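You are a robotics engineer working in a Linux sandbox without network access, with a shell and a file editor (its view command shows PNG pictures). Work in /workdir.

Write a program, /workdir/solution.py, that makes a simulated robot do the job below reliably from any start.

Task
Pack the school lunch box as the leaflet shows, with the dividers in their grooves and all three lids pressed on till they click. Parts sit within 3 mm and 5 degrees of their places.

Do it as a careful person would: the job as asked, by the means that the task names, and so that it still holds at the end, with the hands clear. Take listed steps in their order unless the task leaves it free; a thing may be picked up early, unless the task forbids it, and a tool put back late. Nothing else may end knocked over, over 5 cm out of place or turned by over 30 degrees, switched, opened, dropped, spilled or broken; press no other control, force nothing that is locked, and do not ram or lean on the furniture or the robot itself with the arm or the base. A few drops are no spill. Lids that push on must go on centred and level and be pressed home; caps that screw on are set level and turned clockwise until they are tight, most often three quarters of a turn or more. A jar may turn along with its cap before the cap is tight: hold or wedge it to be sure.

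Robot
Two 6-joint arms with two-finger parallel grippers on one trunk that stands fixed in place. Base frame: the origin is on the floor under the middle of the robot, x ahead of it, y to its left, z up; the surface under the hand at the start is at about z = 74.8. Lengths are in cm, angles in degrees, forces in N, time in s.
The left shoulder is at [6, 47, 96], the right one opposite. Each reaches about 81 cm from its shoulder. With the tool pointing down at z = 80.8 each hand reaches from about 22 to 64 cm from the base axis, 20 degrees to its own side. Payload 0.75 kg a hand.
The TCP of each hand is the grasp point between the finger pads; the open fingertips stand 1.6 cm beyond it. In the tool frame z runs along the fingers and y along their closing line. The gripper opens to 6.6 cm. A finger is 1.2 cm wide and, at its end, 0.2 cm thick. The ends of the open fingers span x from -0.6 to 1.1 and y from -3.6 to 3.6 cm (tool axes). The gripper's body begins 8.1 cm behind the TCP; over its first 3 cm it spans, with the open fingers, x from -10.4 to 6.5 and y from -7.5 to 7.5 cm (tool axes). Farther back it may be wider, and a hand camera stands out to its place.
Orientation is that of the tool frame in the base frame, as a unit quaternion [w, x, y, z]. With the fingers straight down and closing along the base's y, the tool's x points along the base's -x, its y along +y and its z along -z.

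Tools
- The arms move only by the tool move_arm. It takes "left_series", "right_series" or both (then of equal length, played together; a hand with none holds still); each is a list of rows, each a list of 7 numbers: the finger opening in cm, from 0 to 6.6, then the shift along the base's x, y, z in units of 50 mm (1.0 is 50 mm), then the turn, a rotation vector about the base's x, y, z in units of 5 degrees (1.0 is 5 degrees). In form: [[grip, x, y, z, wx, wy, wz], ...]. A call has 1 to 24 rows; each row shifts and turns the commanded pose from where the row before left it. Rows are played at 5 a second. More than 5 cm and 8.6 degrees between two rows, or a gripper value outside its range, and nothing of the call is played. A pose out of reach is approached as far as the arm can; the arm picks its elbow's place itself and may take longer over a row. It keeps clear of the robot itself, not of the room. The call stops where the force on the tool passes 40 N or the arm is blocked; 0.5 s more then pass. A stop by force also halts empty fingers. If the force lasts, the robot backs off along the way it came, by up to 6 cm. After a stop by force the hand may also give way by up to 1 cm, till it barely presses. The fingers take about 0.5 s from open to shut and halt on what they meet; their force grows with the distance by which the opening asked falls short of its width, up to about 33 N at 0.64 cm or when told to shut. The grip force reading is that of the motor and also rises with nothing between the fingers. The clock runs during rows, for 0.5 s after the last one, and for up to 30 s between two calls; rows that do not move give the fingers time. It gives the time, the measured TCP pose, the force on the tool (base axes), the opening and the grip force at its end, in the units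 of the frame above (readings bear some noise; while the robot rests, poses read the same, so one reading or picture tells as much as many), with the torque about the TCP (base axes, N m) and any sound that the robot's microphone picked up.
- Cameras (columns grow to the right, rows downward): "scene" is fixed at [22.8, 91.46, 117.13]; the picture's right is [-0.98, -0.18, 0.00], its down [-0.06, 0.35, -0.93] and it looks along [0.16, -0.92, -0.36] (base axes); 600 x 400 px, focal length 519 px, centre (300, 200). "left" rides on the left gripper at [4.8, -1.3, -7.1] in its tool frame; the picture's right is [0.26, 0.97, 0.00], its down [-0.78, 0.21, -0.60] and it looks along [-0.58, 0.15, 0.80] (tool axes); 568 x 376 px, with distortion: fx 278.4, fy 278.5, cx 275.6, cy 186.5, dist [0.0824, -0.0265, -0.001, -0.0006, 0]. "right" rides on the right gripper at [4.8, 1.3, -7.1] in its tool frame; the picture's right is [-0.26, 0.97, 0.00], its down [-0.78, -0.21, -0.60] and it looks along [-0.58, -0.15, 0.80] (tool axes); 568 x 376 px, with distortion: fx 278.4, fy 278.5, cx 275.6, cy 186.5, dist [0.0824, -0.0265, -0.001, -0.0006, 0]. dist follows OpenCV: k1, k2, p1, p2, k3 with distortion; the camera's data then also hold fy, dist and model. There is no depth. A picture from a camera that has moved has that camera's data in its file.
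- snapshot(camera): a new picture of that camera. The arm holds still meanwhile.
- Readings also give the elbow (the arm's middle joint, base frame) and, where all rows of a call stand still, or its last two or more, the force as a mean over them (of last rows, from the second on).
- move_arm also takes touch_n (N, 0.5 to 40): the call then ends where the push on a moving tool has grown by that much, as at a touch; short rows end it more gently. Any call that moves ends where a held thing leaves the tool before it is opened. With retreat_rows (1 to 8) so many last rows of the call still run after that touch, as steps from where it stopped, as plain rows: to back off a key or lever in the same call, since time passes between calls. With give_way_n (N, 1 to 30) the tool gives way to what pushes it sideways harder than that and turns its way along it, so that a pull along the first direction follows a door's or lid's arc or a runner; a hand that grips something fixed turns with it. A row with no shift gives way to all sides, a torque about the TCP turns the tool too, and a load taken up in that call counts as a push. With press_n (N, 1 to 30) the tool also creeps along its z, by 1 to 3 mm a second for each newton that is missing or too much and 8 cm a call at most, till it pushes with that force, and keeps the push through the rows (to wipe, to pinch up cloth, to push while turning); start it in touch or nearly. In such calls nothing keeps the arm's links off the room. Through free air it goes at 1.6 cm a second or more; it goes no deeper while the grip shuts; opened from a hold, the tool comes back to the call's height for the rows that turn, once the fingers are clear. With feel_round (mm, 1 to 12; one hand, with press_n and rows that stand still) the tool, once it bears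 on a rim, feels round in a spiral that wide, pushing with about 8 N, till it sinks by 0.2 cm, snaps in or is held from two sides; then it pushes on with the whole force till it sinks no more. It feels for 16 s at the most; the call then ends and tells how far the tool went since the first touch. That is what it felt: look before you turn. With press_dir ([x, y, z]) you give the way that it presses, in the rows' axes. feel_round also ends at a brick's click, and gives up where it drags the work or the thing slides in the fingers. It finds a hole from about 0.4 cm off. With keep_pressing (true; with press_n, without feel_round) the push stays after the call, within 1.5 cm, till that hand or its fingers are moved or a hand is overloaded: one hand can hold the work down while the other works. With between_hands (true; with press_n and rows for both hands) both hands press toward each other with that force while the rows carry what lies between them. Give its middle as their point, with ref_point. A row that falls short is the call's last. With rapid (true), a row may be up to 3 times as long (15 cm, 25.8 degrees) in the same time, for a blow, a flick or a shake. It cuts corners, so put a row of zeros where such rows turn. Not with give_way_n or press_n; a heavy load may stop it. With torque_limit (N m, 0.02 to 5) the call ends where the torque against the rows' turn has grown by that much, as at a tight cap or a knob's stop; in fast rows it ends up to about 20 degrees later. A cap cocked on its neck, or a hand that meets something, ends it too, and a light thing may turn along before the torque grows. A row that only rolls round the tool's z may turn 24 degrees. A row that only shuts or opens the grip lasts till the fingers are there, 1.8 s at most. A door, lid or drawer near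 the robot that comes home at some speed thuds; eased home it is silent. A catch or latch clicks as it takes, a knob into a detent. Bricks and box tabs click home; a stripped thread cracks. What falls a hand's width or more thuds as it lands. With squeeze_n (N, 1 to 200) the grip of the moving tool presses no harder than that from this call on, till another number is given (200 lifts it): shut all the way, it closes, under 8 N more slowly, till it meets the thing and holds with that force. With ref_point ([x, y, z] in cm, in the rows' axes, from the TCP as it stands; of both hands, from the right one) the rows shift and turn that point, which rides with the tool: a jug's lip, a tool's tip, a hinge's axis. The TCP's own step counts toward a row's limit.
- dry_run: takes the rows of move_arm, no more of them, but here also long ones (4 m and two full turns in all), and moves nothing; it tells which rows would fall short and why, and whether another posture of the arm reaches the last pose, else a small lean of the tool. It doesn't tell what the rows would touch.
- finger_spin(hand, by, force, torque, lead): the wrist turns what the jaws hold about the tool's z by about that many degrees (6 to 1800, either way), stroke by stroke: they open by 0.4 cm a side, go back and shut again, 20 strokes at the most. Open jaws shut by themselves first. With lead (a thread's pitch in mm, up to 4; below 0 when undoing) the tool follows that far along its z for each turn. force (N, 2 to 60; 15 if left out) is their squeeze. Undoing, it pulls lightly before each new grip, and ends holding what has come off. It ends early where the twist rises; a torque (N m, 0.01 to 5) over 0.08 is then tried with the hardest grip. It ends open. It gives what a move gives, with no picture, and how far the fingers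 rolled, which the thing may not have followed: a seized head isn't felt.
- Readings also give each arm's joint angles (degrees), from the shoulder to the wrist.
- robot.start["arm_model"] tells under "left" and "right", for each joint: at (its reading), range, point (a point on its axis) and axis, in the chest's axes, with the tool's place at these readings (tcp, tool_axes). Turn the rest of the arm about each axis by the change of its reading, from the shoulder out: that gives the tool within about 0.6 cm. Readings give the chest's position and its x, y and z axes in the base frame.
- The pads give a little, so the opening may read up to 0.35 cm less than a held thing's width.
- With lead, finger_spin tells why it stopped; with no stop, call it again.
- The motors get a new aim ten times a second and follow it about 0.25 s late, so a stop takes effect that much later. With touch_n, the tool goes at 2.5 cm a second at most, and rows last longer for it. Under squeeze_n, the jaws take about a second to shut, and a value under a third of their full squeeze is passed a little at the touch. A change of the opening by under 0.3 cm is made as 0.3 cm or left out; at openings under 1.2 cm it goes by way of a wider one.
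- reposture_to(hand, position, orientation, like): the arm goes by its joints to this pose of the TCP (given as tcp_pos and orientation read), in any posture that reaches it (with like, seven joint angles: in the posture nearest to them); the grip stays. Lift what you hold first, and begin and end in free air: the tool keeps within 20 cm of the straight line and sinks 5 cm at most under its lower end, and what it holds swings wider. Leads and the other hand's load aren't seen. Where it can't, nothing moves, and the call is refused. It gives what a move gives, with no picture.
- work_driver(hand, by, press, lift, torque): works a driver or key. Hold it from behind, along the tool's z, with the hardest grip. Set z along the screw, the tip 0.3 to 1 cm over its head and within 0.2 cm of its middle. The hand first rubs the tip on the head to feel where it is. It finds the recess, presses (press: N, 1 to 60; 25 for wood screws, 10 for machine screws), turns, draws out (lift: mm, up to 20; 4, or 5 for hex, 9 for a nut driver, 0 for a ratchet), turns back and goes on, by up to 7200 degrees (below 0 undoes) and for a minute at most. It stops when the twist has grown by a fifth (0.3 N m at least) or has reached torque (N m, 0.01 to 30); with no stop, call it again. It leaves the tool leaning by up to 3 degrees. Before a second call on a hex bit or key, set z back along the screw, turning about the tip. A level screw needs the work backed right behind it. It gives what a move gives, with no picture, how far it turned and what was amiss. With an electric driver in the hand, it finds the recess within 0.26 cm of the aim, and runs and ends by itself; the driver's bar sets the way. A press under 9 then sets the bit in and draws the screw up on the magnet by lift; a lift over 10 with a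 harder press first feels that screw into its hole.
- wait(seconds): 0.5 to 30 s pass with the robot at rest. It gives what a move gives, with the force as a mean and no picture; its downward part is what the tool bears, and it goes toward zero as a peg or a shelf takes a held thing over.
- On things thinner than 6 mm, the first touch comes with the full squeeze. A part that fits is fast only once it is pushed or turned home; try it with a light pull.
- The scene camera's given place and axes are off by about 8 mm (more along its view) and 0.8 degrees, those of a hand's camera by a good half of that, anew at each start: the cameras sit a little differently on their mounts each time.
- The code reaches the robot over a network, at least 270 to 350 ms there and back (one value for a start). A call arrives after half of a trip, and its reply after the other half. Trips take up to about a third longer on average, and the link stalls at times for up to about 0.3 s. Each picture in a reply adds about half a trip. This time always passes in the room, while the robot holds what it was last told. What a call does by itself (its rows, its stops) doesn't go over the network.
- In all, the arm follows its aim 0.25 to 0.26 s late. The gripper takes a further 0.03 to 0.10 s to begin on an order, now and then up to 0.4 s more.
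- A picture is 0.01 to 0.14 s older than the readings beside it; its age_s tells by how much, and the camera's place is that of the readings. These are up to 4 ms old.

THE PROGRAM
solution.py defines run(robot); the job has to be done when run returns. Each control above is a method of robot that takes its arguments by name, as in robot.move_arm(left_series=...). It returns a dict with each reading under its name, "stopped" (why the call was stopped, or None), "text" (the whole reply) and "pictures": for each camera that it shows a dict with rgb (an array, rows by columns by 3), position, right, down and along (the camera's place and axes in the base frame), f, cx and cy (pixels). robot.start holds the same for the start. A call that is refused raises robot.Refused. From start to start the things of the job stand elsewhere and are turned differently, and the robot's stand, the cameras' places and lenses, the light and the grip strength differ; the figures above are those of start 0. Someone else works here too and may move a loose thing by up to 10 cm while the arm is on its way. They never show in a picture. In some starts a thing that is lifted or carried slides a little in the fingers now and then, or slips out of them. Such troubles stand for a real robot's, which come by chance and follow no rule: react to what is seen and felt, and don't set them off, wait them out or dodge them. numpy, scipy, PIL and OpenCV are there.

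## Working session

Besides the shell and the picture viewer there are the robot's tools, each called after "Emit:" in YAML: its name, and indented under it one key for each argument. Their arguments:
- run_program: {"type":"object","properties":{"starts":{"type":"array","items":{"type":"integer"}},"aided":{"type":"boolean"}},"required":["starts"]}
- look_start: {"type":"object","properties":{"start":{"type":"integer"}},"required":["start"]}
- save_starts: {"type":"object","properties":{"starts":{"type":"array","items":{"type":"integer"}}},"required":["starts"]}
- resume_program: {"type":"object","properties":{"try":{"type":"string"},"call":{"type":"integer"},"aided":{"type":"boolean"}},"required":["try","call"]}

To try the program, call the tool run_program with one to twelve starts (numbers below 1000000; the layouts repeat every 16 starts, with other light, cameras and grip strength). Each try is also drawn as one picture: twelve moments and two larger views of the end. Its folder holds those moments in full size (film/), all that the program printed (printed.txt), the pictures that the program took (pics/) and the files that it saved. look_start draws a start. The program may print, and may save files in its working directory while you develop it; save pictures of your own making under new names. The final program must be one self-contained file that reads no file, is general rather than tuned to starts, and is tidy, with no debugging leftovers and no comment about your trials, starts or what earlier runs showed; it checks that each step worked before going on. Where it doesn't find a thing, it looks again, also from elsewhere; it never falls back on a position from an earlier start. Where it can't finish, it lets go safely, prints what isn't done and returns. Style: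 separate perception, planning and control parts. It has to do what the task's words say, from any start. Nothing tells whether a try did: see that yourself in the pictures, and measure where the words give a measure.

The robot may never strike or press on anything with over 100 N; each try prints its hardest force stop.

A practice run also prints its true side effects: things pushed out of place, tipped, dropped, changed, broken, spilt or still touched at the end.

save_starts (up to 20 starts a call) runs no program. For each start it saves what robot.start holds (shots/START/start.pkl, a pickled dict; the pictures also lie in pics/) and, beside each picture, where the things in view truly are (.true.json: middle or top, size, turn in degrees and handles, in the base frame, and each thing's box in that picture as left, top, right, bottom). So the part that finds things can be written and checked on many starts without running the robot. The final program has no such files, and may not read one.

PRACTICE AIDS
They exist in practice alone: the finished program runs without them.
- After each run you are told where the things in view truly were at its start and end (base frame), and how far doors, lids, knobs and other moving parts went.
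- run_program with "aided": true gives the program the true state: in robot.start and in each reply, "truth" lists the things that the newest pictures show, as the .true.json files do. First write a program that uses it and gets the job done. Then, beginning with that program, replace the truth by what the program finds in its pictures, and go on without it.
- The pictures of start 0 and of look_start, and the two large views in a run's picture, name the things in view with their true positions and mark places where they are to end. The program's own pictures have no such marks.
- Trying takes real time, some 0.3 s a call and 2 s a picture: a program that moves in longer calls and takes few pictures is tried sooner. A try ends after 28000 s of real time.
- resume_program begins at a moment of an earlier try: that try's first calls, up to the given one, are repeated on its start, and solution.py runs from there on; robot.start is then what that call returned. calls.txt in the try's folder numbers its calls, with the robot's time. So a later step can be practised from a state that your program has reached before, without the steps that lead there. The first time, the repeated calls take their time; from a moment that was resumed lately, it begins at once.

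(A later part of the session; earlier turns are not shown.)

```bash
cd /workdir && sed -n 125,197p runs/021_start131/notes.txt | sed 's/  */ /g' | cut -c1-190; sed -n 330,572p src/g_planning.py
```

```text
 176 668 #99 r freezer block True 134/134 v0.35 true [ 0.1 -0.1 8.7] foot 7.7 y-89 t1 est [-0.08 -0.25 8.71] y-0.6 t0.8
 176 668 #100 l freezer block True 47/51 v0.58 true [ 0.09 -0.2 8.7 ] foot 7.7 y-89 t1 est [ 0.01 -0.22 8.66] y-0.7 t0.9
 177 672 #101 r freezer block True 133/133 v0.36 true [-0.1 0.1 5.9] foot 5.0 y-89 t1 est [-0.13 0.08 5.9 ] y-0.3 t0.6
 177 672 #102 l freezer block True 56/59 v0.67 true [0. 0.1 5.9] foot 5.0 y-89 t1 est [-0.1 0.09 5.88] y-0.3 t0.7
 177 672 servo [-0.11 0.09 -0.09 -0.11 0.64 -0.34]
 178 676 #103 r freezer block True 135/135 v0.36 true [0. 0. 4.6] foot 3.7 y-89 t1 est [0.04 0.02 4.57] y-0.3 t0.4
 178 676 #104 l freezer block True 21/31 v0.35 true [0. 0. 4.6] foot 3.7 y-89 t1 est [0.05 0.02 4.56] y-0.3 t0.4
 178 676 servo [ 0.05 0.02 0.12 0.26 0.24 -0.32]
 179 679 LETGO freezer block fall 2.84 true [0. 0.1 4.2] foot 3.3 y-89 t1 est [0.03 0.1 4.17] y-0.1 t0.3
 187 705 INSPECT freezer block true [0. 0. 1.2] foot 0.4 y-89 t0 est [0.11 0.02 1.15] y-0.3 t0.3
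 187 705 DONE freezer block true [0. 0. 1.2] foot 0.4 y-89 t0 est [0.11 0.02 1.15] y-0.3 t0.3
 187 705 take sandwich <right c14.9 at[0.45 0.11] y0 l-0 t0,180>
 200 744 grip right 0 -> 4.83 2.8
 201 747 #110 r sandwich True 113/149 v0.85 true [ -7.62 -40.46 4.1 ] foot 1.9 y-99 t19 est [ -7.26 -40.4 3.87] y170.0 t15.9
 201 747 set_down right goal[3.5 0. 1.88] 3.3199999999999994
 207 770 go right err [ 0.47 -0.32 0.13] [3.0, 2.9, -2.4]
 208 775 #111 r sandwich True 119/147 v0.84 true [ 4.08 -0.74 9.5 ] foot 7.9 y-90 t4 est [ 4.05 -0.67 9.53] y178.9 t1.0
 208 775 #112 l sandwich True 38/45 v0.78 true [ 4.08 -0.74 9.5 ] foot 7.9 y-90 t4 est [ 4.06 -0.68 9.54] y178.9 t1.0
 209 779 #113 r sandwich True 119/146 v0.83 true [ 3.69 -0.23 6.4 ] foot 4.8 y-89 t4 est [ 3.69 -0.25 6.45] y179.5 t1.0
 209 779 #114 l sandwich True 41/43 v0.75 true [ 3.69 -0.23 6.4 ] foot 4.8 y-89 t4 est [ 3.7 -0.25 6.45] y179.5 t1.0
 210 782 #115 r sandwich True 119/146 v0.83 true [ 3.89 -0.34 6.5 ] foot 4.9 y-89 t4 est [ 3.84 -0.31 6.53] y179.4 t0.8
 210 782 #116 l sandwich True 41/43 v0.75 true [ 3.89 -0.34 6.5 ] foot 4.9 y-89 t4 est [ 3.84 -0.31 6.53] y179.4 t0.8
 211 786 #117 r sandwich True 120/147 v0.84 true [ 3.69 -0.23 6.3 ] foot 4.6 y-89 t4 est [ 3.68 -0.25 6.27] y179.6 t0.6
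 211 786 #118 l sandwich True 38/42 v0.75 true [ 3.69 -0.23 6.3 ] foot 4.7 y-89 t4 est [ 3.68 -0.25 6.28] y179.6 t0.6
 212 789 #119 r sandwich True 133/162 v0.92 true [ 3.69 -0.23 6.5 ] foot 4.9 y-89 t4 est [ 3.73 -0.26 6.52] y179.4 t0.6
 212 789 #120 l sandwich True 41/43 v0.75 true [ 3.69 -0.23 6.5 ] foot 4.9 y-89 t4 est [ 3.73 -0.26 6.52] y179.4 t0.6
 213 793 #121 r sandwich True 135/162 v0.92 true [ 3.7 -0.13 6.6 ] foot 5.0 y-89 t4 est [ 3.67 -0.18 6.59] y179.8 t0.3
 213 793 #122 l sandwich True 41/43 v0.75 true [ 3.7 -0.13 6.6 ] foot 5.0 y-89 t4 est [ 3.67 -0.18 6.59] y179.8 t0.3
 213 793 servo [-0.18 0.19 0.04 0.16 0.3 -0.21]
 214 797 #123 r sandwich True 125/160 v0.92 true [ 3.6 -0.03 4.3 ] foot 2.7 y-89 t4 est [ 3.62 -0.09 4.28] y179.7 t0.3
 214 797 #124 l sandwich True 21/22 v0.40 true [ 3.6 -0.03 4.3 ] foot 2.7 y-89 t4 est [ 3.63 -0.08 4.27] y179.7 t0.3
 215 800 #125 r sandwich True 121/160 v0.92 true [ 3.7 -0.13 4.3 ] foot 2.7 y-89 t4 est [ 3.63 -0.15 4.32] y179.9 t0.3
 215 800 #126 l sandwich True 21/22 v0.40 true [ 3.7 -0.13 4.3 ] foot 2.8 y-89 t4 est [ 3.64 -0.14 4.31] y179.9 t0.3
 216 804 #127 r sandwich True 124/160 v0.92 true [ 3.7 -0.03 4.3 ] foot 2.7 y-89 t4 est [ 3.68 -0.03 4.26] y179.7 t0.5
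 216 804 #128 l sandwich True 20/20 v0.36 true [ 3.7 -0.03 4.3 ] foot 2.7 y-89 t4 est [ 3.69 -0.03 4.26] y179.7 t0.5
 217 808 #129 r sandwich True 126/160 v0.92 true [ 3.7 -0.03 4.3 ] foot 2.6 y-89 t4 est [ 3.71 -0.02 4.26] y179.8 t0.5
 217 808 #130 l sandwich True 20/20 v0.36 true [ 3.7 -0.03 4.3 ] foot 2.6 y-89 t4 est [ 3.72 -0.02 4.25] y179.8 t0.5
 218 811 #131 r sandwich True 119/161 v0.93 true [ 3.6 -0.03 4.2 ] foot 2.6 y-89 t4 est [ 3.62 -0.06 4.15] y179.8 t0.4
 218 811 #132 l sandwich True 20/20 v0.36 true [ 3.6 -0.03 4.2 ] foot 2.6 y-89 t4 est [ 3.63 -0.05 4.15] y179.8 t0.4
 218 811 servo [-0.14 0.05 -0.15 -0.05 0.37 -0.16]
 219 815 LETGO sandwich fall 0.58 true [ 3.7 -0.03 4.1 ] foot 2.5 y-89 t4 est [ 3.72 -0.04 4.13] y179.9 t0.6
 228 844 INSPECT sandwich true [ 3.5 -0.02 3.4 ] foot 2.0 y-82 t0 est [3.61 0.07 3.28] y-174.5 t0.2
 228 844 shift sandwich <right c2.1 at[0.03 0. ] y0 l25 t180,180> goal[3.5 0. 1.88]
 228 844 take sandwich <right c2.1 at[0.03 0. ] y0 l25 t180,180> 0.15
 235 864 grip right 0 -> 4.64 3.2
 237 869 LETGO sandwich fall 0.00 true [3.4 0.08 3.6 ] foot 2.2 y-89 t0 est [3.5 0.14 3.59] y0.2 t0.1
 245 896 INSPECT sandwich true [ 3.6 -0.13 3.4 ] foot 2.0 y-86 t0 est [ 3.65 -0.03 3.29] y1.8 t0.1
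 245 896 DONE sandwich true [ 3.6 -0.13 3.4 ] foot 2.0 y-86 t0 est [ 3.65 -0.03 3.29] y1.8 t0.1
 245 896 take sandwich <right c15.0 at[ 0.45 -0.11] y0 l-0 t0,0>
 252 922 grip right 0 -> 4.83 2.7
 253 924 #143 r sandwich True 117/144 v0.80 true [ -2.66 -15.06 4.6 ] foot 3.2 y-90 t0 est [ -2.69 -14.9 4.37] y-1.3 t6.1
 253 924 set_down right goal[-3.5 0. 1.88] 3.3199999999999994
 254 928 REPLY stopped in row 9 (right hand): the held thing left the tool; the commanded pose is now the measured one
 254 928 anchor
 255 929 !! set_down Trouble('the sandwich slipped out of the fingers')
 255 929 PRINT Going on after a mishap: the sandwich slipped out of the fingers.
 255 929 look_for [sandwich] [ 36.02 -15.82 82.94]
 259 945 found 147 []
 259 945 move_to muffin P[ 37. -29. 76.] <right c0.0 at[0.45 0. ] y0 l-0 t45,30>
 259 945 take muffin <right c0.0 at[0.45 0. ] y0 l-0 t45,30>
 264 967 grip right 0 -> 4.83 2.2
 265 970 #149 r muffin True 93/98 v0.70 true [ -4.5 -23.02 5.4 ] foot 3.0 y-140 t0 est [ -4.65 -23.03 5.33] y43.0 t0.5
 265 970 set_down right goal[ 37. -29. 76.] 2.0
 268 978 #150 r muffin True 109/116 v0.83 true [ -1.69 -27.97 10.5 ] foot 8.1 y-154 t1 est [ -1.91 -28.04 10.44] y28.8 t0.4
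 274 993 move_to satsuma P[ 41. -36. 76.] <right c0.0 at[0.45 0. ] y0 l-0 t30,15>
 274 993 take satsuma <right c0.0 at[0.45 0. ] y0 l-0 t30,15>
 279 1013 grip right 0 -> 5.22 3.3
 280 1016 #153 r satsuma True 123/124 v0.91 true [ 3.53 -21.36 5.1 ] foot 3.0 y-90 t0 est [ 3.38 -21.36 5.26] y30.5 t0.4
 280 1016 set_down right goal[ 41. -36. 76.] 2.0
 283 1024 #154 r satsuma True 109/130 v0.96 true [ 2.29 -35.15 10. ] foot 7.9 y-107 t0 est [ 2.02 -35.2 10.13] y13.4 t0.3
 288 1038 PRINT Going on after a mishap: the sandwich can't be reached.
 288 1038 PRINT Going on after a mishap: the sandwich is in the way and can't be set aside.
 288 1038 PRINT Going on after a mishap: the sandwich is in the way and can't be set aside.
              for side in scene.free_sides() for tool, cost in zip(tools, costs) for turned in turns]
    _, index = cheapest([grasp.cost for grasp in grasps], lambda k: room_cost(min(
        before.clearance(grasps[k].tool_on(box), opening),
        after.clearance(goal @ grasps[k].first_turn @ grasps[k].hold, opening))), np.inf)
    return None if index is None else grasps[index]


def plan_touch(scene, point, without):
    """The side and pose in which shut fingers best press down on a point, or None."""
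    obstacles, options = Obstacles(scene, without), []
    for side, yaw, lean in itertools.product(scene.free_sides(), range(0, 360, 15), range(0, 46, 5)):
        rotation = leaning(yaw, lean)
        options.append((side, pose(point - rotation @ (FINGERTIP + 0.5 * X * min(lean / 5, 1)), rotation), lean))
    _, index = cheapest([posture_cost(side, tool) + lean_cost(lean) for side, tool, lean in options],
                        lambda k: room_cost(obstacles.clearance(options[k][1], 0) + 0.5), np.inf)
    return None if index is None else options[index][:2]


class FloorPlan:
    """A map of how far each spot is from the edges of the table and of the mats, and from other things."""
    CELL, CORNER, SHAPE = 0.25, np.array([0.0, -90.0]), (400, 720)

    def __init__(self, scene, footprints=(), with_edges=True):
        free = np.zeros(self.SHAPE, np.uint8)
        mats = [apply(mat.pose, MAT.foot) for mat in scene.mats]
        sideways = np.vstack(mats)[:, 1]
        low, high = self.cells([(scene.near_edge, sideways.min()), (scene.far_edge, sideways.max())])
        free[low[0]:high[0], low[1]:high[1]] = 1
        cv2.polylines(free, [self.hull(points) for points in mats], True, 0)
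        free |= not with_edges
        for points in footprints:
            cv2.fillConvexPoly(free, self.hull(points), 0)
        self.room = cv2.distanceTransform(free, cv2.DIST_L2, 5) * self.CELL

    def cells(self, points):
        cells = np.round((np.asarray(points)[..., :2] - self.CORNER) / self.CELL).astype(np.int32)
        return np.clip(cells, 0, np.array(self.SHAPE, np.int32) - 1)

    def hull(self, points):
        return cv2.convexHull(np.ascontiguousarray(self.cells(points)[:, ::-1]))

    def margins(self, kind, poses):
        """The least room round a kind at each of some poses."""
        rim = kind.wire[np.unique(np.round(kind.wire[:, :2] / 0.7), axis=0, return_index=True)[1]]
        cells = self.cells(np.einsum("pij,nj->pni", poses[:, :2, :3], rim) + poses[:, None, :2, 3])
        return self.room[cells[..., 0], cells[..., 1]].min(1)


def footprint(kind, *poses, margin=0.0):
    """Points whose hull covers a thing on its way over some poses."""
    points = np.vstack([apply(at, kind.wire) for at in poses])
    points = cv2.convexHull(points[:, :2].astype(np.float32))[:, 0]
    return (points[:, None] + ring(margin, 0, 8)[:, :2]).reshape(-1, 2)


def overlap(first, second):
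    hulls = [cv2.convexHull(points.astype(np.float32)) for points in (first, second)]
    return cv2.intersectConvexConvex(*hulls)[0] > 0


def in_the_way(scene, area):
    """The things outside the box that stand in an area."""
    return [thing for thing in scene.parts if thing.sightings and not thing.parent
            and thing.kind not in DIVIDERS + (BOX_LID,) and overlap(footprint(thing.kind, thing.pose), area)]


def lane(box, goal):
    """The area that the box needs on its way to a goal, with room for a finger."""
    return footprint(BOX, box.pose, goal, margin=1.2)


def table_spots(scene):
    return np.array(list(itertools.product(np.arange(scene.near_edge + 3, scene.far_edge - 3), np.arange(-60, 60))))


def handover_costs(scene, stations):
    """For each pose of the box, what it costs both hands to reach the best spot that it leaves free."""
    floor, spots = FloorPlan(scene), table_spots(scene)
    spots = spots[floor.room[tuple(floor.cells(spots).T)] > 3.5]
    places = np.c_[spots, scene.ground(SANDWICH, spots)]
    poses, costs = np.array([pose(place) for place in places]), holds(SATSUMA)[1]
    costs = sum((np.where(costs > 1.5, np.inf, costs) + reach_costs(SATSUMA, side, poses)).min(1) for side in SIDES)
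    free = [(np.abs(apply(inverse(station), places)[:, :2]) > (12.8, 15.8)).any(1) for station in stations]
    return np.minimum(np.where(free, costs, np.inf).min(1), NO_WAY_ON)


def task_costs(scene, tasks, stations):
    """For each pose of the box, what some tasks cost: (kind, its poses now, its place in the box)."""
    costs, handover = np.zeros(len(stations)), handover_costs(scene, stations)
    for kind, starts, local in tasks:
        places, weight = [local], 1
        if kind in DIVIDERS:
            places, weight = [local, shifted(local @ Slot(scene.box, local, kind).entry, Z * -RISE)], 1.5
        costs += weight * np.minimum(np.min([np.max([transfer_costs(kind, start, stations @ place, handover)
                                                     for place in places], 0) for start in starts], 0), 100)
    return costs


def plan_station(scene, work, shunned):
    """Where the box best stands, given a function that tells what the work to come costs at each of some poses."""
    box, yaw = scene.box, np.mean([yaw_of(mat.pose) for mat in scene.mats])
    places = itertools.product(np.arange(scene.near_edge + 9, scene.near_edge + 22), box.place[1] + np.arange(-16, 17))
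    poses = np.array([flat_pose(x, y, TABLE, yaw) for x, y in places])
    poses = np.r_[[box.pose], poses[FloorPlan(scene).margins(BOX, poses) > 0.7]]
    costs = np.r_[0, np.full(len(poses) - 1, EXTRA_MOVE)] + work(poses)
    for at in shunned:
        costs += 100 * (np.linalg.norm(poses[:, :3, 3] - at[:3, 3], axis=1) < 3)

    def effort(index):
        if index and plan_drag(scene, poses[index]) is None:
            return np.inf
        return EXTRA_MOVE * len(in_the_way(scene, lane(box, poses[index]))) if index else 0

    return poses[cheapest(costs, effort, np.inf)[1]]


def plan_rest(scene, thing, goal, keep_free, without=(), gone=(), no_way_on=NO_WAY_ON):
    """The best free spot on a thing's way to a goal: the cost of both legs, the spot and the first grasp.

    Some things may be left out of account altogether, and others as gone by the second leg,
    which never costs more than having no way on."""
    kind, spots = thing.kind, table_spots(scene)
    turns = [flat_pose(0, 0, 0, yaw) for yaw in (range(-90, 90, 15) if kind.period else [0])]
    others = [footprint(other.kind, other.pose) for other in scene.known() if other not in [thing, *without]]
    floor = FloorPlan(scene, keep_free + others)
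    spots = spots[floor.room[tuple(floor.cells(spots).T)] > GRIPS[kind].width / 2]
    poses = np.array([shifted(turned, place) for place in np.c_[spots, scene.ground(kind, spots)] for turned in turns])
    poses = poses[floor.margins(kind, poses) > 0.8] if len(poses) else poses
    best = (np.inf, None, None)
    if not len(poses):
        return best
    crowding = np.maximum(3.5 - FloorPlan(scene, others, False).margins(kind, poses), 0) ** 2 / 2
    costs = direct_costs(kind, thing.pose, poses) + np.minimum(direct_costs(kind, goal, poses), no_way_on) + crowding
    costs += 0.03 * np.linalg.norm(poses[:, :3, 3] - thing.place, axis=1)
    for _ in range(20):
        index = np.argmin(costs)
        if costs[index] >= best[0]:
            break
        first = plan_grasp(scene, thing, thing.pose, poses[index], without=without)
        if first:
            second = plan_grasp(scene, thing, poses[index], goal, without=[*without, *gone])
            cost = first.cost + min(second.cost if second else np.inf, no_way_on) + crowding[index]
            best = min(best, (cost, poses[index], first), key=lambda plan: plan[0])
        alike = np.abs(wrap(np.arctan2(poses[:, 1, 0], poses[:, 0, 0]) / DEG - yaw_of(poses[index]), 180)) < 40
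        costs[alike & (np.linalg.norm(poses[:, :3, 3] - poses[index, :3, 3], axis=1) < 2.5)] = np.inf
    return best


def plan_draw(thing):
    """The point on a flat thing's top by which to draw it toward the nearer arm, and how far."""
    toward = toward_shoulder(min(SIDES, key=lambda side: np.linalg.norm(SHOULDERS[side] - thing.place)), thing.place)
    along = np.sign(thing.pose[:3, 0] @ toward) * 0.65 * thing.kind.wire[:, 0].max()
    return np.array([along, 0, thing.kind.height]), 8 * toward


def skeleton(side, tool):
    """Points along an arm from its elbow to its fingers."""
    _, points, _ = chain(side, joints_for(side, tool))
    return np.vstack([np.linspace(points[2], points[3], 8), np.linspace(points[3], tool[:3, 3] - 8 * tool[:3, 2], 4)])


def arms_apart(side, tool, other_side, other):
    """Whether two arms keep well clear of each other."""
    bones = np.linalg.norm(skeleton(side, tool)[:, None] - skeleton(other_side, other), axis=-1).min()
    if bones < 13 or bones > 32:
        return bones > 32
    solids = gripper(OPEN)
    corners = np.vstack([solid.corners for solid in solids])
    return all(solid.distance(apply(inverse(a) @ b, corners)).min() > 4
               for a, b in ((tool, other), (other, tool)) for solid in solids)


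def viewpoint(hand, target, distance, swing, lean, row=130):
    """The tool's pose from which its camera shows a target in a row of the picture, between the fingers."""
    toward = target - SHOULDERS[hand.side]
    rotation = leaning(np.arctan2(toward[1], toward[0]) / DEG + swing * (1 if hand.side == "left" else -1), lean)
    ray = np.array([0, (row - 186) / 278, 1])
    return pose(target - rotation @ apply(hand.camera.local, ray / np.linalg.norm(ray) * distance), rotation)


def plan_views(scene, middle, near=None):
    """One side, tool pose and target after another, to see all the table round a middle from several places.

    What lies near a given place counts for more, and so do things that have seldom been seen."""
    cells = middle + np.array(list(itertools.product(range(-20, 14, 3), range(-48, 49, 3), [2])))
    targets = middle + np.array(list(itertools.product(range(-18, 10, 9), range(-45, 46, 9), [2])))
    options, cameras, costs, sights = [], [], [], []
    hands = [scene.hands[side] for side in scene.free_sides()]
    for hand, target, swing, lean in itertools.product(hands, targets, range(-120, 121, 30), (-10, 5, 20)):
        tool = viewpoint(hand, target, 33, swing, lean, 160)
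        camera = tool @ hand.camera.local
        if abs(camera[1, 3] - middle[1]) < 50 and posture_cost(hand.side, tool, 0) < 4:
            ahead = apply(inverse(camera), cells)
            distances, rays = np.linalg.norm(ahead, axis=1), ahead / np.maximum(ahead[:, 2:], 1)
            shown = (np.abs(rays[:, :2]) < (0.85, 0.55)).all(1) & (ahead[:, 2] > 5)
            shown &= ~hidden(rays, np.inf, [(hand.camera.local, fingers(OPEN))])
            sights.append(shown * np.minimum((camera[2, 3] - TABLE) * 40 / distances ** 2, 1) ** 2)
            options.append((hand.side, tool, target))
            cameras.append(camera[:3, 3])
            costs.append(0.03 * posture_cost(hand.side, tool, 0) + (swing / 300) ** 2)
    sights, worth, wants = np.array(sights), 1 - np.array(costs), np.ones(len(cells))

    def close_to(place, width):
        return np.exp(-((cells - place)[:, :2] ** 2).sum(1) / (2 * width ** 2))

    if near is not None:
        wants += 40 * close_to(near, 8)
    for _ in range(28):
        doubts = sum(close_to(thing.place, 3) for thing in scene.known() if thing.sightings < 3)
        best = np.argmax(sights @ (wants + doubts) * worth)
        yield options[best]
        wants *= 1 - 0.65 * sights[best]
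        worth = worth * np.interp(np.linalg.norm(cameras - cameras[best], axis=1), [3, 12], [0, 1])


def plan_park(hand):
    """Where a hand is out of the other's way; what it holds stays upright."""
    side, tool = hand.side, hand.tool.pose
    sign = np.sign(SHOULDERS[side][1])
    if not hand.held:
        return pose((30, 38 * sign, 103), leaning(-20 * sign, 0))
    rotation = about_z(-20 * sign - joints_for(side, tool)[0]) @ tool[:3, :3]
    return pose(SHOULDERS[side] + (30, -11 * sign, 20) + HAND * rotation[:, 2], rotation)


def plan_post(scene, hand, worker, targets):
    """The pose from which an idle hand best watches the other one work at some points, or None."""
    target, best = targets.mean(0), (np.inf, None)
    busy = [shifted(worker.tool.pose, Z * rise) for rise in (-5, 0, RISE)]
    obstacles = Obstacles(scene)
    for distance, swing, lean in itertools.product(range(24, 41, 4), range(-75, 76, 25), (0, 12, 24, 36)):
        tool = viewpoint(hand, target, distance, swing, lean)
        cost = distance / 6 + posture_cost(hand.side, tool, 0) / 2 + ((lean - 24) / 20) ** 2
        if cost >= best[0] or tool[2, 3] < TABLE + 12 or obstacles.clearance(tool, OPEN, 2) < 2:
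            continue
        camera = tool @ hand.camera.local
        ahead = apply(inverse(camera), targets)
        rays = ahead / ahead[:, 2:]
        cost += 6 * hidden(rays, ahead[:, 2] - 0.3, [(inverse(busy[1]) @ camera, gripper(worker.opening))]).mean()
        cost += 20 * (np.abs(rays[:, :2]) > (0.9, 0.6)).any(1).mean()
        if cost < best[0] and all(arms_apart(hand.side, tool, worker.side, other) for other in busy):
            best = (cost, tool)
    return best[1]
```

```bash
cd /workdir && grep -n "PRINT\|REPLY\|DONE\|review\|uncover\|cover\| press" runs/021_start140/notes.txt | sed 's/  */ /g' | cut -c1-170 | head -90
```

```text
39: 82 315 DONE long divider true [0. 3.9 2.4] foot 0.4 y90 t0 est [0. 3.6 2.38] y0.0 t0.0
59: 109 407 DONE long divider true [ 0.1 -3.8 2.4] foot 0.4 y-90 t0 est [-0. -3.6 2.38] y-180.0 t0.0
75: 132 482 DONE short divider true [0. 7.1 2.4] foot 0.4 y0 t0 est [0. 7.13 2.38] y90.0 t0.0
93: 157 574 DONE short divider true [ 0. -7.2 2.4] foot 0.4 y-1 t0 est [ 0. -7.13 2.38] y90.0 t0.0
152: 293 974 DONE freezer block true [0. 0. 1.2] foot 0.4 y-90 t0 est [ 0.06 -0.01 1.17] y0.8 t0.7
182: 358 1176 DONE sandwich true [ 3.4 -0.1 3.4] foot 2.0 y-90 t0 est [ 3.51 -0.11 3.3 ] y0.2 t0.1
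235: 468 1500 DONE sandwich true [-3.6 -0.26 3.4 ] foot 2.0 y89 t0 est [-3.55 -0.17 3.27] y0.1 t0.1
262: 511 1629 DONE purple pot true [3.78 7.17 2.9 ] foot 0.4 y-91 t0 est [3.81 7.22 2.85] y-44.5 t0.1
286: 556 1755 DONE yellow pot true [-4.04 6.86 2.9 ] foot 0.4 y-90 t0 est [-3.85 6.98 2.86] y-29.7 t0.2
308: 600 1883 press purple pot lid [10,15,20,26]
310: 606 1899 REPLY heard: snap
319: 628 1954 DONE closed purple pot true [3.76 7.04 2.9 ] foot 0.4 y-91 t0 est [3.85 7.02 3.16] y-29.2 t0.1
320: 628 1954 DONE purple pot lid true [3.76 7.04 5.4 ] foot 4.8 y-60 t0 est [3.88 7. 5.28] y-13.8 t0.3
341: 671 2082 press yellow pot lid [10,15,20,26]
343: 679 2102 REPLY heard: snap
352: 700 2156 DONE closed yellow pot true [-3.83 7.13 2.9 ] foot 0.4 y-91 t0 est [-3.81 7.1 3.16] y-29.7 t0.1
353: 700 2156 DONE yellow pot lid true [-3.83 7.13 5.4 ] foot 4.8 y-16 t0 est [-3.84 7.05 5.29] y-15.0 t0.4
373: 745 2297 DONE muffin true [ 3.83 -7.23 2.7 ] foot 0.4 y137 t0 est [ 3.89 -7.24 2.66] y-44.9 t0.0
400: 774 2411 DONE satsuma true [-3.78 -7.17 2.4 ] foot 0.4 y-107 t0 est [-3.77 -7.18 2.41] y44.8 t0.0
401: 774 2411 review
408: 794 2470 DONE sandwich true [ 3.4 -0.04 3.4 ] foot 2.0 y-91 t0 est [ 3.56 -0.08 3.28] y-0.1 t0.0
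415: 818 2540 DONE sandwich true [-3.5 0.04 3.4 ] foot 2.0 y89 t0 est [-3.42 0.02 3.27] y-0.1 t0.1
417: 820 2547 DONE closed purple pot true [3.88 6.97 2.9 ] foot 0.4 y-91 t0 est [3.84 7.01 3.17] y-29.1 t0.3
419: 822 2554 DONE closed yellow pot true [-3.83 7.13 2.9 ] foot 0.4 y-90 t0 est [-3.83 7.07 3.15] y-29.7 t0.5
426: 848 2636 DONE muffin true [ 3.93 -7.13 2.7 ] foot 0.4 y137 t0 est [ 3.95 -7.12 2.65] y-44.8 t0.0
428: 852 2654 DONE satsuma true [-3.78 -7.17 2.4 ] foot 0.4 y-107 t0 est [-3.79 -7.2 2.39] y44.5 t0.2
434: 860 2676 cover left goal[0. 0. 3.9]
452: 889 2773 cover left goal[0. 0. 3.9]
466: 914 2853 cover left goal[0. 0. 3.9]
479: 937 2932 cover left goal[0. 0. 3.9]
491: 953 2990 uncover <<run_path>.Step object at 0x7fd59fb6a6d0>
499: 972 3044 uncover <<run_path>.Step object at 0x7fd59fb6a6d0>
500: 972 3044 review
507: 993 3101 DONE sandwich true [3.4 0.02 3.4 ] foot 2.0 y-92 t0 est [ 3.59 -0.07 3.27] y-0.1 t0.0
514:1013 3162 DONE sandwich true [-3.6 -0.03 3.4 ] foot 2.0 y89 t0 est [-3.49 -0.05 3.27] y-0.0 t0.1
521:1031 3210 DONE closed purple pot true [3.65 7.13 2.9 ] foot 0.4 y-92 t0 est [3.76 7.16 3.17] y-28.8 t0.2
528:1052 3264 DONE closed yellow pot true [-3.85 7.07 2.9 ] foot 0.4 y-91 t0 est [-3.83 7.14 3.15] y-29.9 t0.1
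530:1056 3280 DONE muffin true [ 3.85 -7.17 2.7 ] foot 0.4 y136 t0 est [ 3.9 -7.17 2.64] y-44.8 t0.1
532:1060 3298 DONE satsuma true [-3.85 -7.24 2.4 ] foot 0.4 y-108 t0 est [-3.91 -7.24 2.39] y44.5 t0.3
537:1067 3319 cover left goal[0. 0. 3.9]
552:1091 3403 cover left goal[0. 0. 3.9]
567:1116 3486 cover left goal[0. 0. 3.9]
585:1141 3570 cover left goal[0. 0. 3.9]
596:1156 3626 uncover <<run_path>.Step object at 0x7fd59fb6a6d0>
603:1172 3672 uncover <<run_path>.Step object at 0x7fd59fb6a6d0>
604:1172 3672 review
607:1177 3690 DONE sandwich true [3.3 0.16 3.4 ] foot 2.0 y-90 t0 est [3.42 0.01 3.37] y-0.0 t0.6
619:1219 3817 DONE sandwich true [-3.4 0.04 3.4 ] foot 2.0 y90 t0 est [-3.44 0.02 3.27] y0.0 t0.1
626:1238 3866 DONE closed purple pot true [3.78 7.17 2.9 ] foot 0.4 y-90 t0 est [3.84 7.15 3.17] y-28.5 t0.1
633:1257 3915 DONE closed yellow pot true [-3.92 7.03 2.9 ] foot 0.4 y-90 t0 est [-3.89 7.1 3.16] y-29.9 t0.2
635:1264 3946 DONE muffin true [ 3.92 -7.03 2.7 ] foot 0.4 y137 t0 est [ 3.9 -7.17 2.64] y-44.8 t0.1
650:1312 4104 DONE satsuma true [-3.68 -6.97 2.4 ] foot 0.4 y-108 t0 est [-3.76 -7.05 2.42] y-45.2 t0.1
660:1322 4131 cover left goal[0. 0. 3.9]
678:1348 4224 REPLY stopped in row 8 (left hand): the held thing left the tool; the commanded pose is now the measured one
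680:1348 4224 PRINT Going on after a mishap: the box lid slipped out of the fingers.
842:1465 4840 PRINT Giving up: the box lid isn't to be seen.
843:1467 4849 PRINT Not done: box lid.
```

```bash
cd /workdir && sed -n 429,496p runs/021_start140/notes.txt | sed 's/  */ /g' | cut -c1-190; echo ...; sed -n 652,700p runs/021_start140/notes.txt | sed 's/  */ /g' | cut -c1-190; cat dev/x3.py
```

```text
 852 2654 take box lid <left c4.2 at[0.05 0. ] y0 l20 t180,180>
 854 2660 #361 l lunch box None 20/48 v0.29 
 859 2674 grip left 0 -> 1.53 32.7
 860 2676 go left err [-0.13 0.03 -0.49] [5.9, -0.4, -3.5]
 860 2676 #363 l box lid True 103/140 v0.33 true [13.37 24.94 5.2 ] foot 2.6 y-90 t0 est [13.26 25.08 5.19] y-88.7 t0.6
 860 2676 cover left goal[0. 0. 3.9]
 864 2693 #364 l box lid True 110/144 v0.33 true [-0.41 0.49 11.3 ] foot 7.7 y-91 t5 est [-0.42 0.54 11.25] y-90.0 t5.0
 864 2693 #365 r box lid True 134/149 v0.90 true [-0.41 0.49 11.4 ] foot 7.7 y-91 t5 est [-0.42 0.54 11.22] y-90.0 t4.9
 865 2697 #366 l box lid True 107/140 v0.33 true [-0.31 0.59 8.9 ] foot 5.1 y-92 t6 est [-0.28 0.54 8.78] y-90.3 t5.2
 865 2697 #367 r box lid True 125/155 v0.94 true [-0.31 0.59 8.9 ] foot 5.1 y-92 t6 est [-0.32 0.54 8.78] y-90.2 t5.2
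 866 2701 #368 l box lid True 107/140 v0.33 true [-0.41 0.59 8.7 ] foot 5.0 y-91 t6 est [-0.41 0.61 8.61] y-90.1 t5.2
 866 2701 #369 r box lid True 118/156 v0.95 true [-0.41 0.59 8.7 ] foot 5.0 y-91 t6 est [-0.44 0.58 8.63] y-90.0 t5.1
 867 2704 #370 l box lid True 106/144 v0.34 true [-0.41 0.49 8.8 ] foot 5.0 y-91 t6 est [-0.47 0.51 8.71] y-90.3 t5.1
 867 2704 #371 r box lid True 118/156 v0.94 true [-0.41 0.49 8.8 ] foot 5.0 y-91 t6 est [-0.5 0.51 8.73] y-90.3 t5.1
 867 2704 servo [-0.05 0.02 -0.06 -0.08 0.09 -0.18]
 870 2716 LETGO box lid fall 0.00 true [0. 0. 6.5] foot 3.9 y-91 t0 est [ 0.08 -0.07 6.42] y-90.2 t0.2
 872 2721 go left err [-0.01 0.04 0.31] [-1.4, 1.7, -1.6]
 877 2740 INSPECT box lid true [0. 0. 6.4] foot 3.9 y-91 t0 est [-0.15 -0.4 6.48] y-89.7 t2.2
 877 2740 take box lid <left c1.6 at[-0.06 0. ] y0 l25 t0,180>
 884 2762 go left err [ 0.3 0.08 -0.09] [-4.0, 3.1, -1.8]
 888 2770 grip left 0 -> 1.53 32.6
 889 2773 go left err [-0.12 0.16 -0.48] [-4.1, 2.1, -5.6]
 889 2773 #377 l box lid None 87/120 v0.18 
 889 2773 cover left goal[0. 0. 3.9]
 892 2783 #378 l box lid True 99/135 v0.16 true [-0.41 0.79 11.3 ] foot 7.3 y-92 t7 est [-0.44 0.54 11.33] y-90.4 t4.9
 892 2783 #379 r box lid True 127/152 v0.91 true [-0.41 0.79 11.3 ] foot 7.3 y-92 t7 est [-0.45 0.48 11.33] y-89.2 t5.0
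 893 2787 #380 l box lid True 100/132 v0.19 true [-0.31 0.69 8.7 ] foot 4.6 y-93 t7 est [-0.38 0.37 8.72] y-90.2 t5.3
 893 2787 #381 r box lid True 115/156 v0.93 true [-0.31 0.69 8.7 ] foot 4.6 y-93 t7 est [-0.43 0.33 8.75] y-90.0 t5.3
 894 2790 #382 l box lid True 104/132 v0.19 true [-0.32 0.99 8.7 ] foot 4.6 y-93 t7 est [-0.41 0.57 8.67] y-90.1 t5.3
 894 2790 #383 r box lid True 107/158 v0.95 true [-0.32 0.99 8.7 ] foot 4.6 y-93 t7 est [-0.43 0.58 8.7 ] y-90.1 t5.3
 894 2790 servo [-0.11 0.1 -0.09 0.08 -0.06 0.03]
 895 2794 go left err [ 0.09 -0.08 0.45] [0.4, 0.3, -1.0]
 897 2802 LETGO box lid fall 0.00 true [0. 0. 6.5] foot 3.9 y-92 t1 est [-0.09 -0.25 6.48] y-90.1 t0.0
 904 2826 INSPECT box lid true [0. 0. 6.4] foot 3.9 y-92 t0 est [-0.27 -0.31 6.53] y-90.0 t2.4
 904 2826 take box lid <left c2.7 at[0.8 0. ] y0 l-20 t180,0>
 913 2851 grip left 0 -> 1.53 33.2
 914 2853 #389 l box lid True 121/213 v0.37 true [-0.1 -0. 8.4] foot 5.8 y-92 t1 est [-0.24 -0.51 8.38] y90.0 t0.7
 914 2853 cover left goal[0. 0. 3.9]
 917 2862 #390 l box lid True 152/189 v0.34 true [-0.23 0.99 11.6 ] foot 7.9 y-92 t5 est [-0.44 1.12 11.35] y90.1 t6.0
 917 2862 #391 r box lid True 119/151 v0.82 true [-0.23 0.99 11.6 ] foot 7.9 y-92 t5 est [-0.35 1.06 11.48] y90.2 t5.8
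 918 2866 #392 l box lid True 155/194 v0.35 true [-0.51 0.28 8.9 ] foot 5.4 y-92 t4 est [-0.52 0.35 8.81] y90.0 t5.1
 918 2866 #393 r box lid True 145/176 v0.94 true [-0.51 0.28 8.9 ] foot 5.4 y-92 t4 est [-0.52 0.37 8.83] y90.0 t5.1
 918 2866 servo [-0.09 -0.01 0.03 0.08 -0.11 0.08]
 921 2879 LETGO box lid fall 0.00 true [0. 0. 6.6] foot 3.9 y-92 t1 est [ 0.11 -0.17 6.5 ] y89.9 t0.0
 928 2905 #396 r lunch box None 21/40 v0.22 
 928 2905 INSPECT box lid true [0. 0. 6.4] foot 3.9 y-92 t0 est [ 0.08 -0.34 6.55] y90.3 t2.2
 928 2905 take box lid <left c3.2 at[-0.36 0. ] y0 l40 t180,180>
 936 2929 grip left 0 -> 1.56 32.6
 937 2932 go left err [-0.06 0.06 -0.38] [-2.4, 1.3, -3.7]
 937 2932 #399 l box lid True 62/102 v1.79 true [ 0. -0. 8.1] foot 5.5 y-92 t0 est [0.14 0.01 8.05] y-90.2 t1.5
 937 2932 cover left goal[0. 0. 3.9]
 940 2942 #400 l box lid None 59/105 v1.81 
 940 2942 #401 r box lid True 119/137 v0.83 true [-0.62 0.48 11.5 ] foot 7.6 y-92 t6 est [-0.54 0.48 11.35] y-89.9 t5.1
 941 2946 #402 l box lid None 52/103 v1.81 
 941 2946 #403 r box lid True 111/149 v0.90 true [-0.51 0.38 8.7 ] foot 4.9 y-92 t6 est [-0.5 0.35 8.61] y-90.3 t5.1
 942 2950 #404 l box lid None 50/112 v0.08 
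 942 2950 #405 r box lid True 118/149 v0.91 true [-0.32 0.59 8.9 ] foot 4.9 y-92 t7 est [-0.33 0.52 8.75] y-90.1 t5.7
 943 2953 #406 l box lid None 53/108 v0.07 
 943 2953 #407 r box lid True 114/151 v0.92 true [-0.52 0.48 8.9 ] foot 5.0 y-92 t6 est [-0.56 0.48 8.77] y-90.5 t5.2
 943 2953 servo [-0.01 -0.03 -0.02 -0.04 -0.04 -0.37]
 946 2966 LETGO box lid fall 0.00 true [ 0. -0. 6.5] foot 3.9 y-92 t0 est [ 0.12 -0.11 6.4 ] y-90.1 t0.2
 953 2990 INSPECT box lid true [ 0. -0. 6.4] foot 3.9 y-92 t0 est [-0.16 -0.37 6.48] y-89.4 t2.3
 953 2990 uncover <<run_path>.Step object at 0x7fd59fb6a6d0>
 953 2990 move_to box lid P[61.88 39.2 76. ] <left c5.8 at[0.25 0. ] y0 l10 t0,180>
 953 2990 take box lid <left c5.8 at[0.25 0. ] y0 l10 t0,180>
 963 3019 grip left 0 -> 1.53 32.8
 964 3021 #413 l box lid True 127/187 v0.13 true [ 0. -0.1 8.2] foot 5.6 y-91 t0 est [-0.11 -0.17 8.02] y-89.5 t0.0
 964 3021 set_down left goal[61.88 39.2 76. ] 2.0
...
1315 4115 go left err [-0.07 -0.05 -0.38] [-9.1, -1.8, -2.3]
1316 4117 go left err [-0.07 0.08 -0.34] [10.9, -0.2, -0.7]
1317 4119 go left err [-0.08 -0.01 -0.37] [13.8, 0.6, -1.0]
1318 4121 go left err [-0.13 0.09 -0.43] [2.5, -0.3, -2.2]
1318 4121 #549 l lunch box None 16/44 v0.29 
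1321 4128 grip left 0 -> 1.53 33.4
1322 4131 go left err [-0.06 0.19 -0.56] [16.5, 1.6, -2.7]
1322 4131 #550 l box lid True 89/128 v0.13 true [11.15 26.1 5.2 ] foot 2.6 y-90 t0 est [11.26 26.01 5.13] y-89.1 t0.9
1322 4131 cover left goal[0. 0. 3.9]
1323 4134 go left err [-0.22 0.17 -0.58] [-3.8, -0.5, -3.8]
1326 4148 #551 l box lid None 52/105 v0.13 
1326 4148 #552 r box lid True 132/148 v0.89 true [-0.21 0.6 11. ] foot 7.3 y-91 t5 est [-0.37 0.57 10.93] y-90.0 t4.7
1327 4152 #553 l box lid None 53/109 v0.13 
1327 4152 #554 r box lid True 127/155 v0.93 true [-0.11 0.4 8.7 ] foot 4.9 y-91 t6 est [-0.28 0.41 8.62] y-90.1 t5.3
1328 4155 #555 l box lid None 57/103 v0.14 
1328 4155 #556 r box lid True 124/156 v0.94 true [-0.21 0.5 8.7 ] foot 4.9 y-91 t6 est [-0.35 0.47 8.59] y-90.2 t5.2
1329 4158 #557 l box lid None 55/108 v0.13 
1329 4158 #558 r box lid True 121/156 v0.94 true [-0.31 0.49 8.7 ] foot 4.8 y-91 t6 est [-0.36 0.49 8.6 ] y-90.2 t5.3
1330 4162 #559 l box lid None 51/103 v0.13 
1330 4162 #560 r box lid True 125/156 v0.93 true [-0.31 0.39 8.7 ] foot 4.9 y-91 t6 est [-0.45 0.42 8.63] y-90.1 t5.2
1330 4162 servo [ 0.04 0.06 -0.17 -0.07 0.01 0.06]
1333 4174 LETGO box lid fall 0.00 true [-0. -0. 6.5] foot 3.9 y-91 t1 est [-0.03 -0.02 6.42] y-90.0 t0.2
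1335 4179 go left err [0.2 0.07 0.49] [10.5, -4.9, 0.5]
1340 4198 INSPECT box lid true [-0. -0. 6.4] foot 3.9 y-91 t0 est [-0.35 -0.3 6.49] y-89.9 t1.8
1340 4198 take box lid <left c9.1 at[-0.06 0. ] y0 l25 t0,180>
1347 4221 grip left 0 -> 1.53 33.0
1348 4224 REPLY stopped in row 8 (left hand): the held thing left the tool; the commanded pose is now the measured one
1348 4224 !! take Trouble('the box lid slipped out of the fingers')
1348 4224 PRINT Going on after a mishap: the box lid slipped out of the fingers.
1348 4224 look_for [box lid] [50.98 12.72 80.87]
1348 4224 anchor
1351 4231 #566 l lunch box False 73/218 v1.25 
1351 4231 #566 l muffin False 0/25 v0.83 
1351 4231 #566 l satsuma False 4/21 v0.60 
1353 4242 #568 l lunch box False 74/185 v0.48 
1353 4242 #568 l muffin False 0/22 v0.55 
1353 4242 #568 l satsuma False 0/29 v0.59 
1354 4248 #569 l lunch box False 47/147 v0.86 
1354 4248 #569 l sandwich False 8/21 v0.49 
1354 4248 #569 l muffin False 0/22 v0.76 
1354 4248 #569 l satsuma False 5/22 v0.61 
1355 4255 #570 l lunch box False 19/90 v0.59 
1355 4255 #570 l closed purple pot False 0/29 v0.70 
1356 4261 #571 r lunch box None 66/124 v0.96 
1357 4267 #572 l lunch box False 34/106 v0.74 
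1357 4267 #572 l closed purple pot False 0/31 v0.73 
1359 4279 #574 l lunch box None 119/249 v1.32 
1359 4279 #574 l sandwich False 13/26 v0.53 
1360 4285 #575 r lunch box None 38/73 v0.65 
exec(open('/workdir/dev/u1.py').read())
import re
for d in sorted(glob.glob(f'/workdir/runs/{sys.argv[1]}*')):
    run=d[14:]; L=readlog(run); M=pickle.load(open(d+'/moves.pkl','rb'))
    for l in open(d+'/notes.txt'):
        if 'LETGO box lid' not in l: continue
        c=int(l.split()[0]); ms=[m for m in M if m['call']<c and m['held']=='box lid']
        k=max(i for i,m in enumerate(ms) if m['pace']==.4); ms=ms[k:]; side=ms[0]['side']
        s=[s for s in L if s['call']==ms[0]['call']][-1]
        B=s['things'][0][1]; P=s['things'][-1][1]; T=s['tools'][side][0]
        cs=np.array([[1,1,0],[1,-1,0],[-1,1,0],[-1,-1,0]])*Rim.HALF; lead=cs[np.argmin(apply(P,cs)[:,2])]
        nominal=apply(flat_pose(0,0,0,90*np.sign(yaw_of(inverse(B)@P))),lead); sg=np.r_[np.sign(nominal[:2]),1]
        T0=tool_at(side,ms[0]['start']); out=[]
        for q in [ms[0]['start']]+[m['end'] for m in ms]:
            W=inverse(B)@T@inverse(T0)@tool_at(side,q)@inverse(T)@P
            out.append(str(((apply(W,lead)-nominal)*sg-[0,0,4.6]).round(2))+f' far{apply(W,-lead)[2]-4.6:.1f} y{wrap(yaw_of(W),90):.1f}')
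        print(run[9:],side[0],' -> '.join(out),re.search(r'true (.*?) est',l)[1][:22])
```

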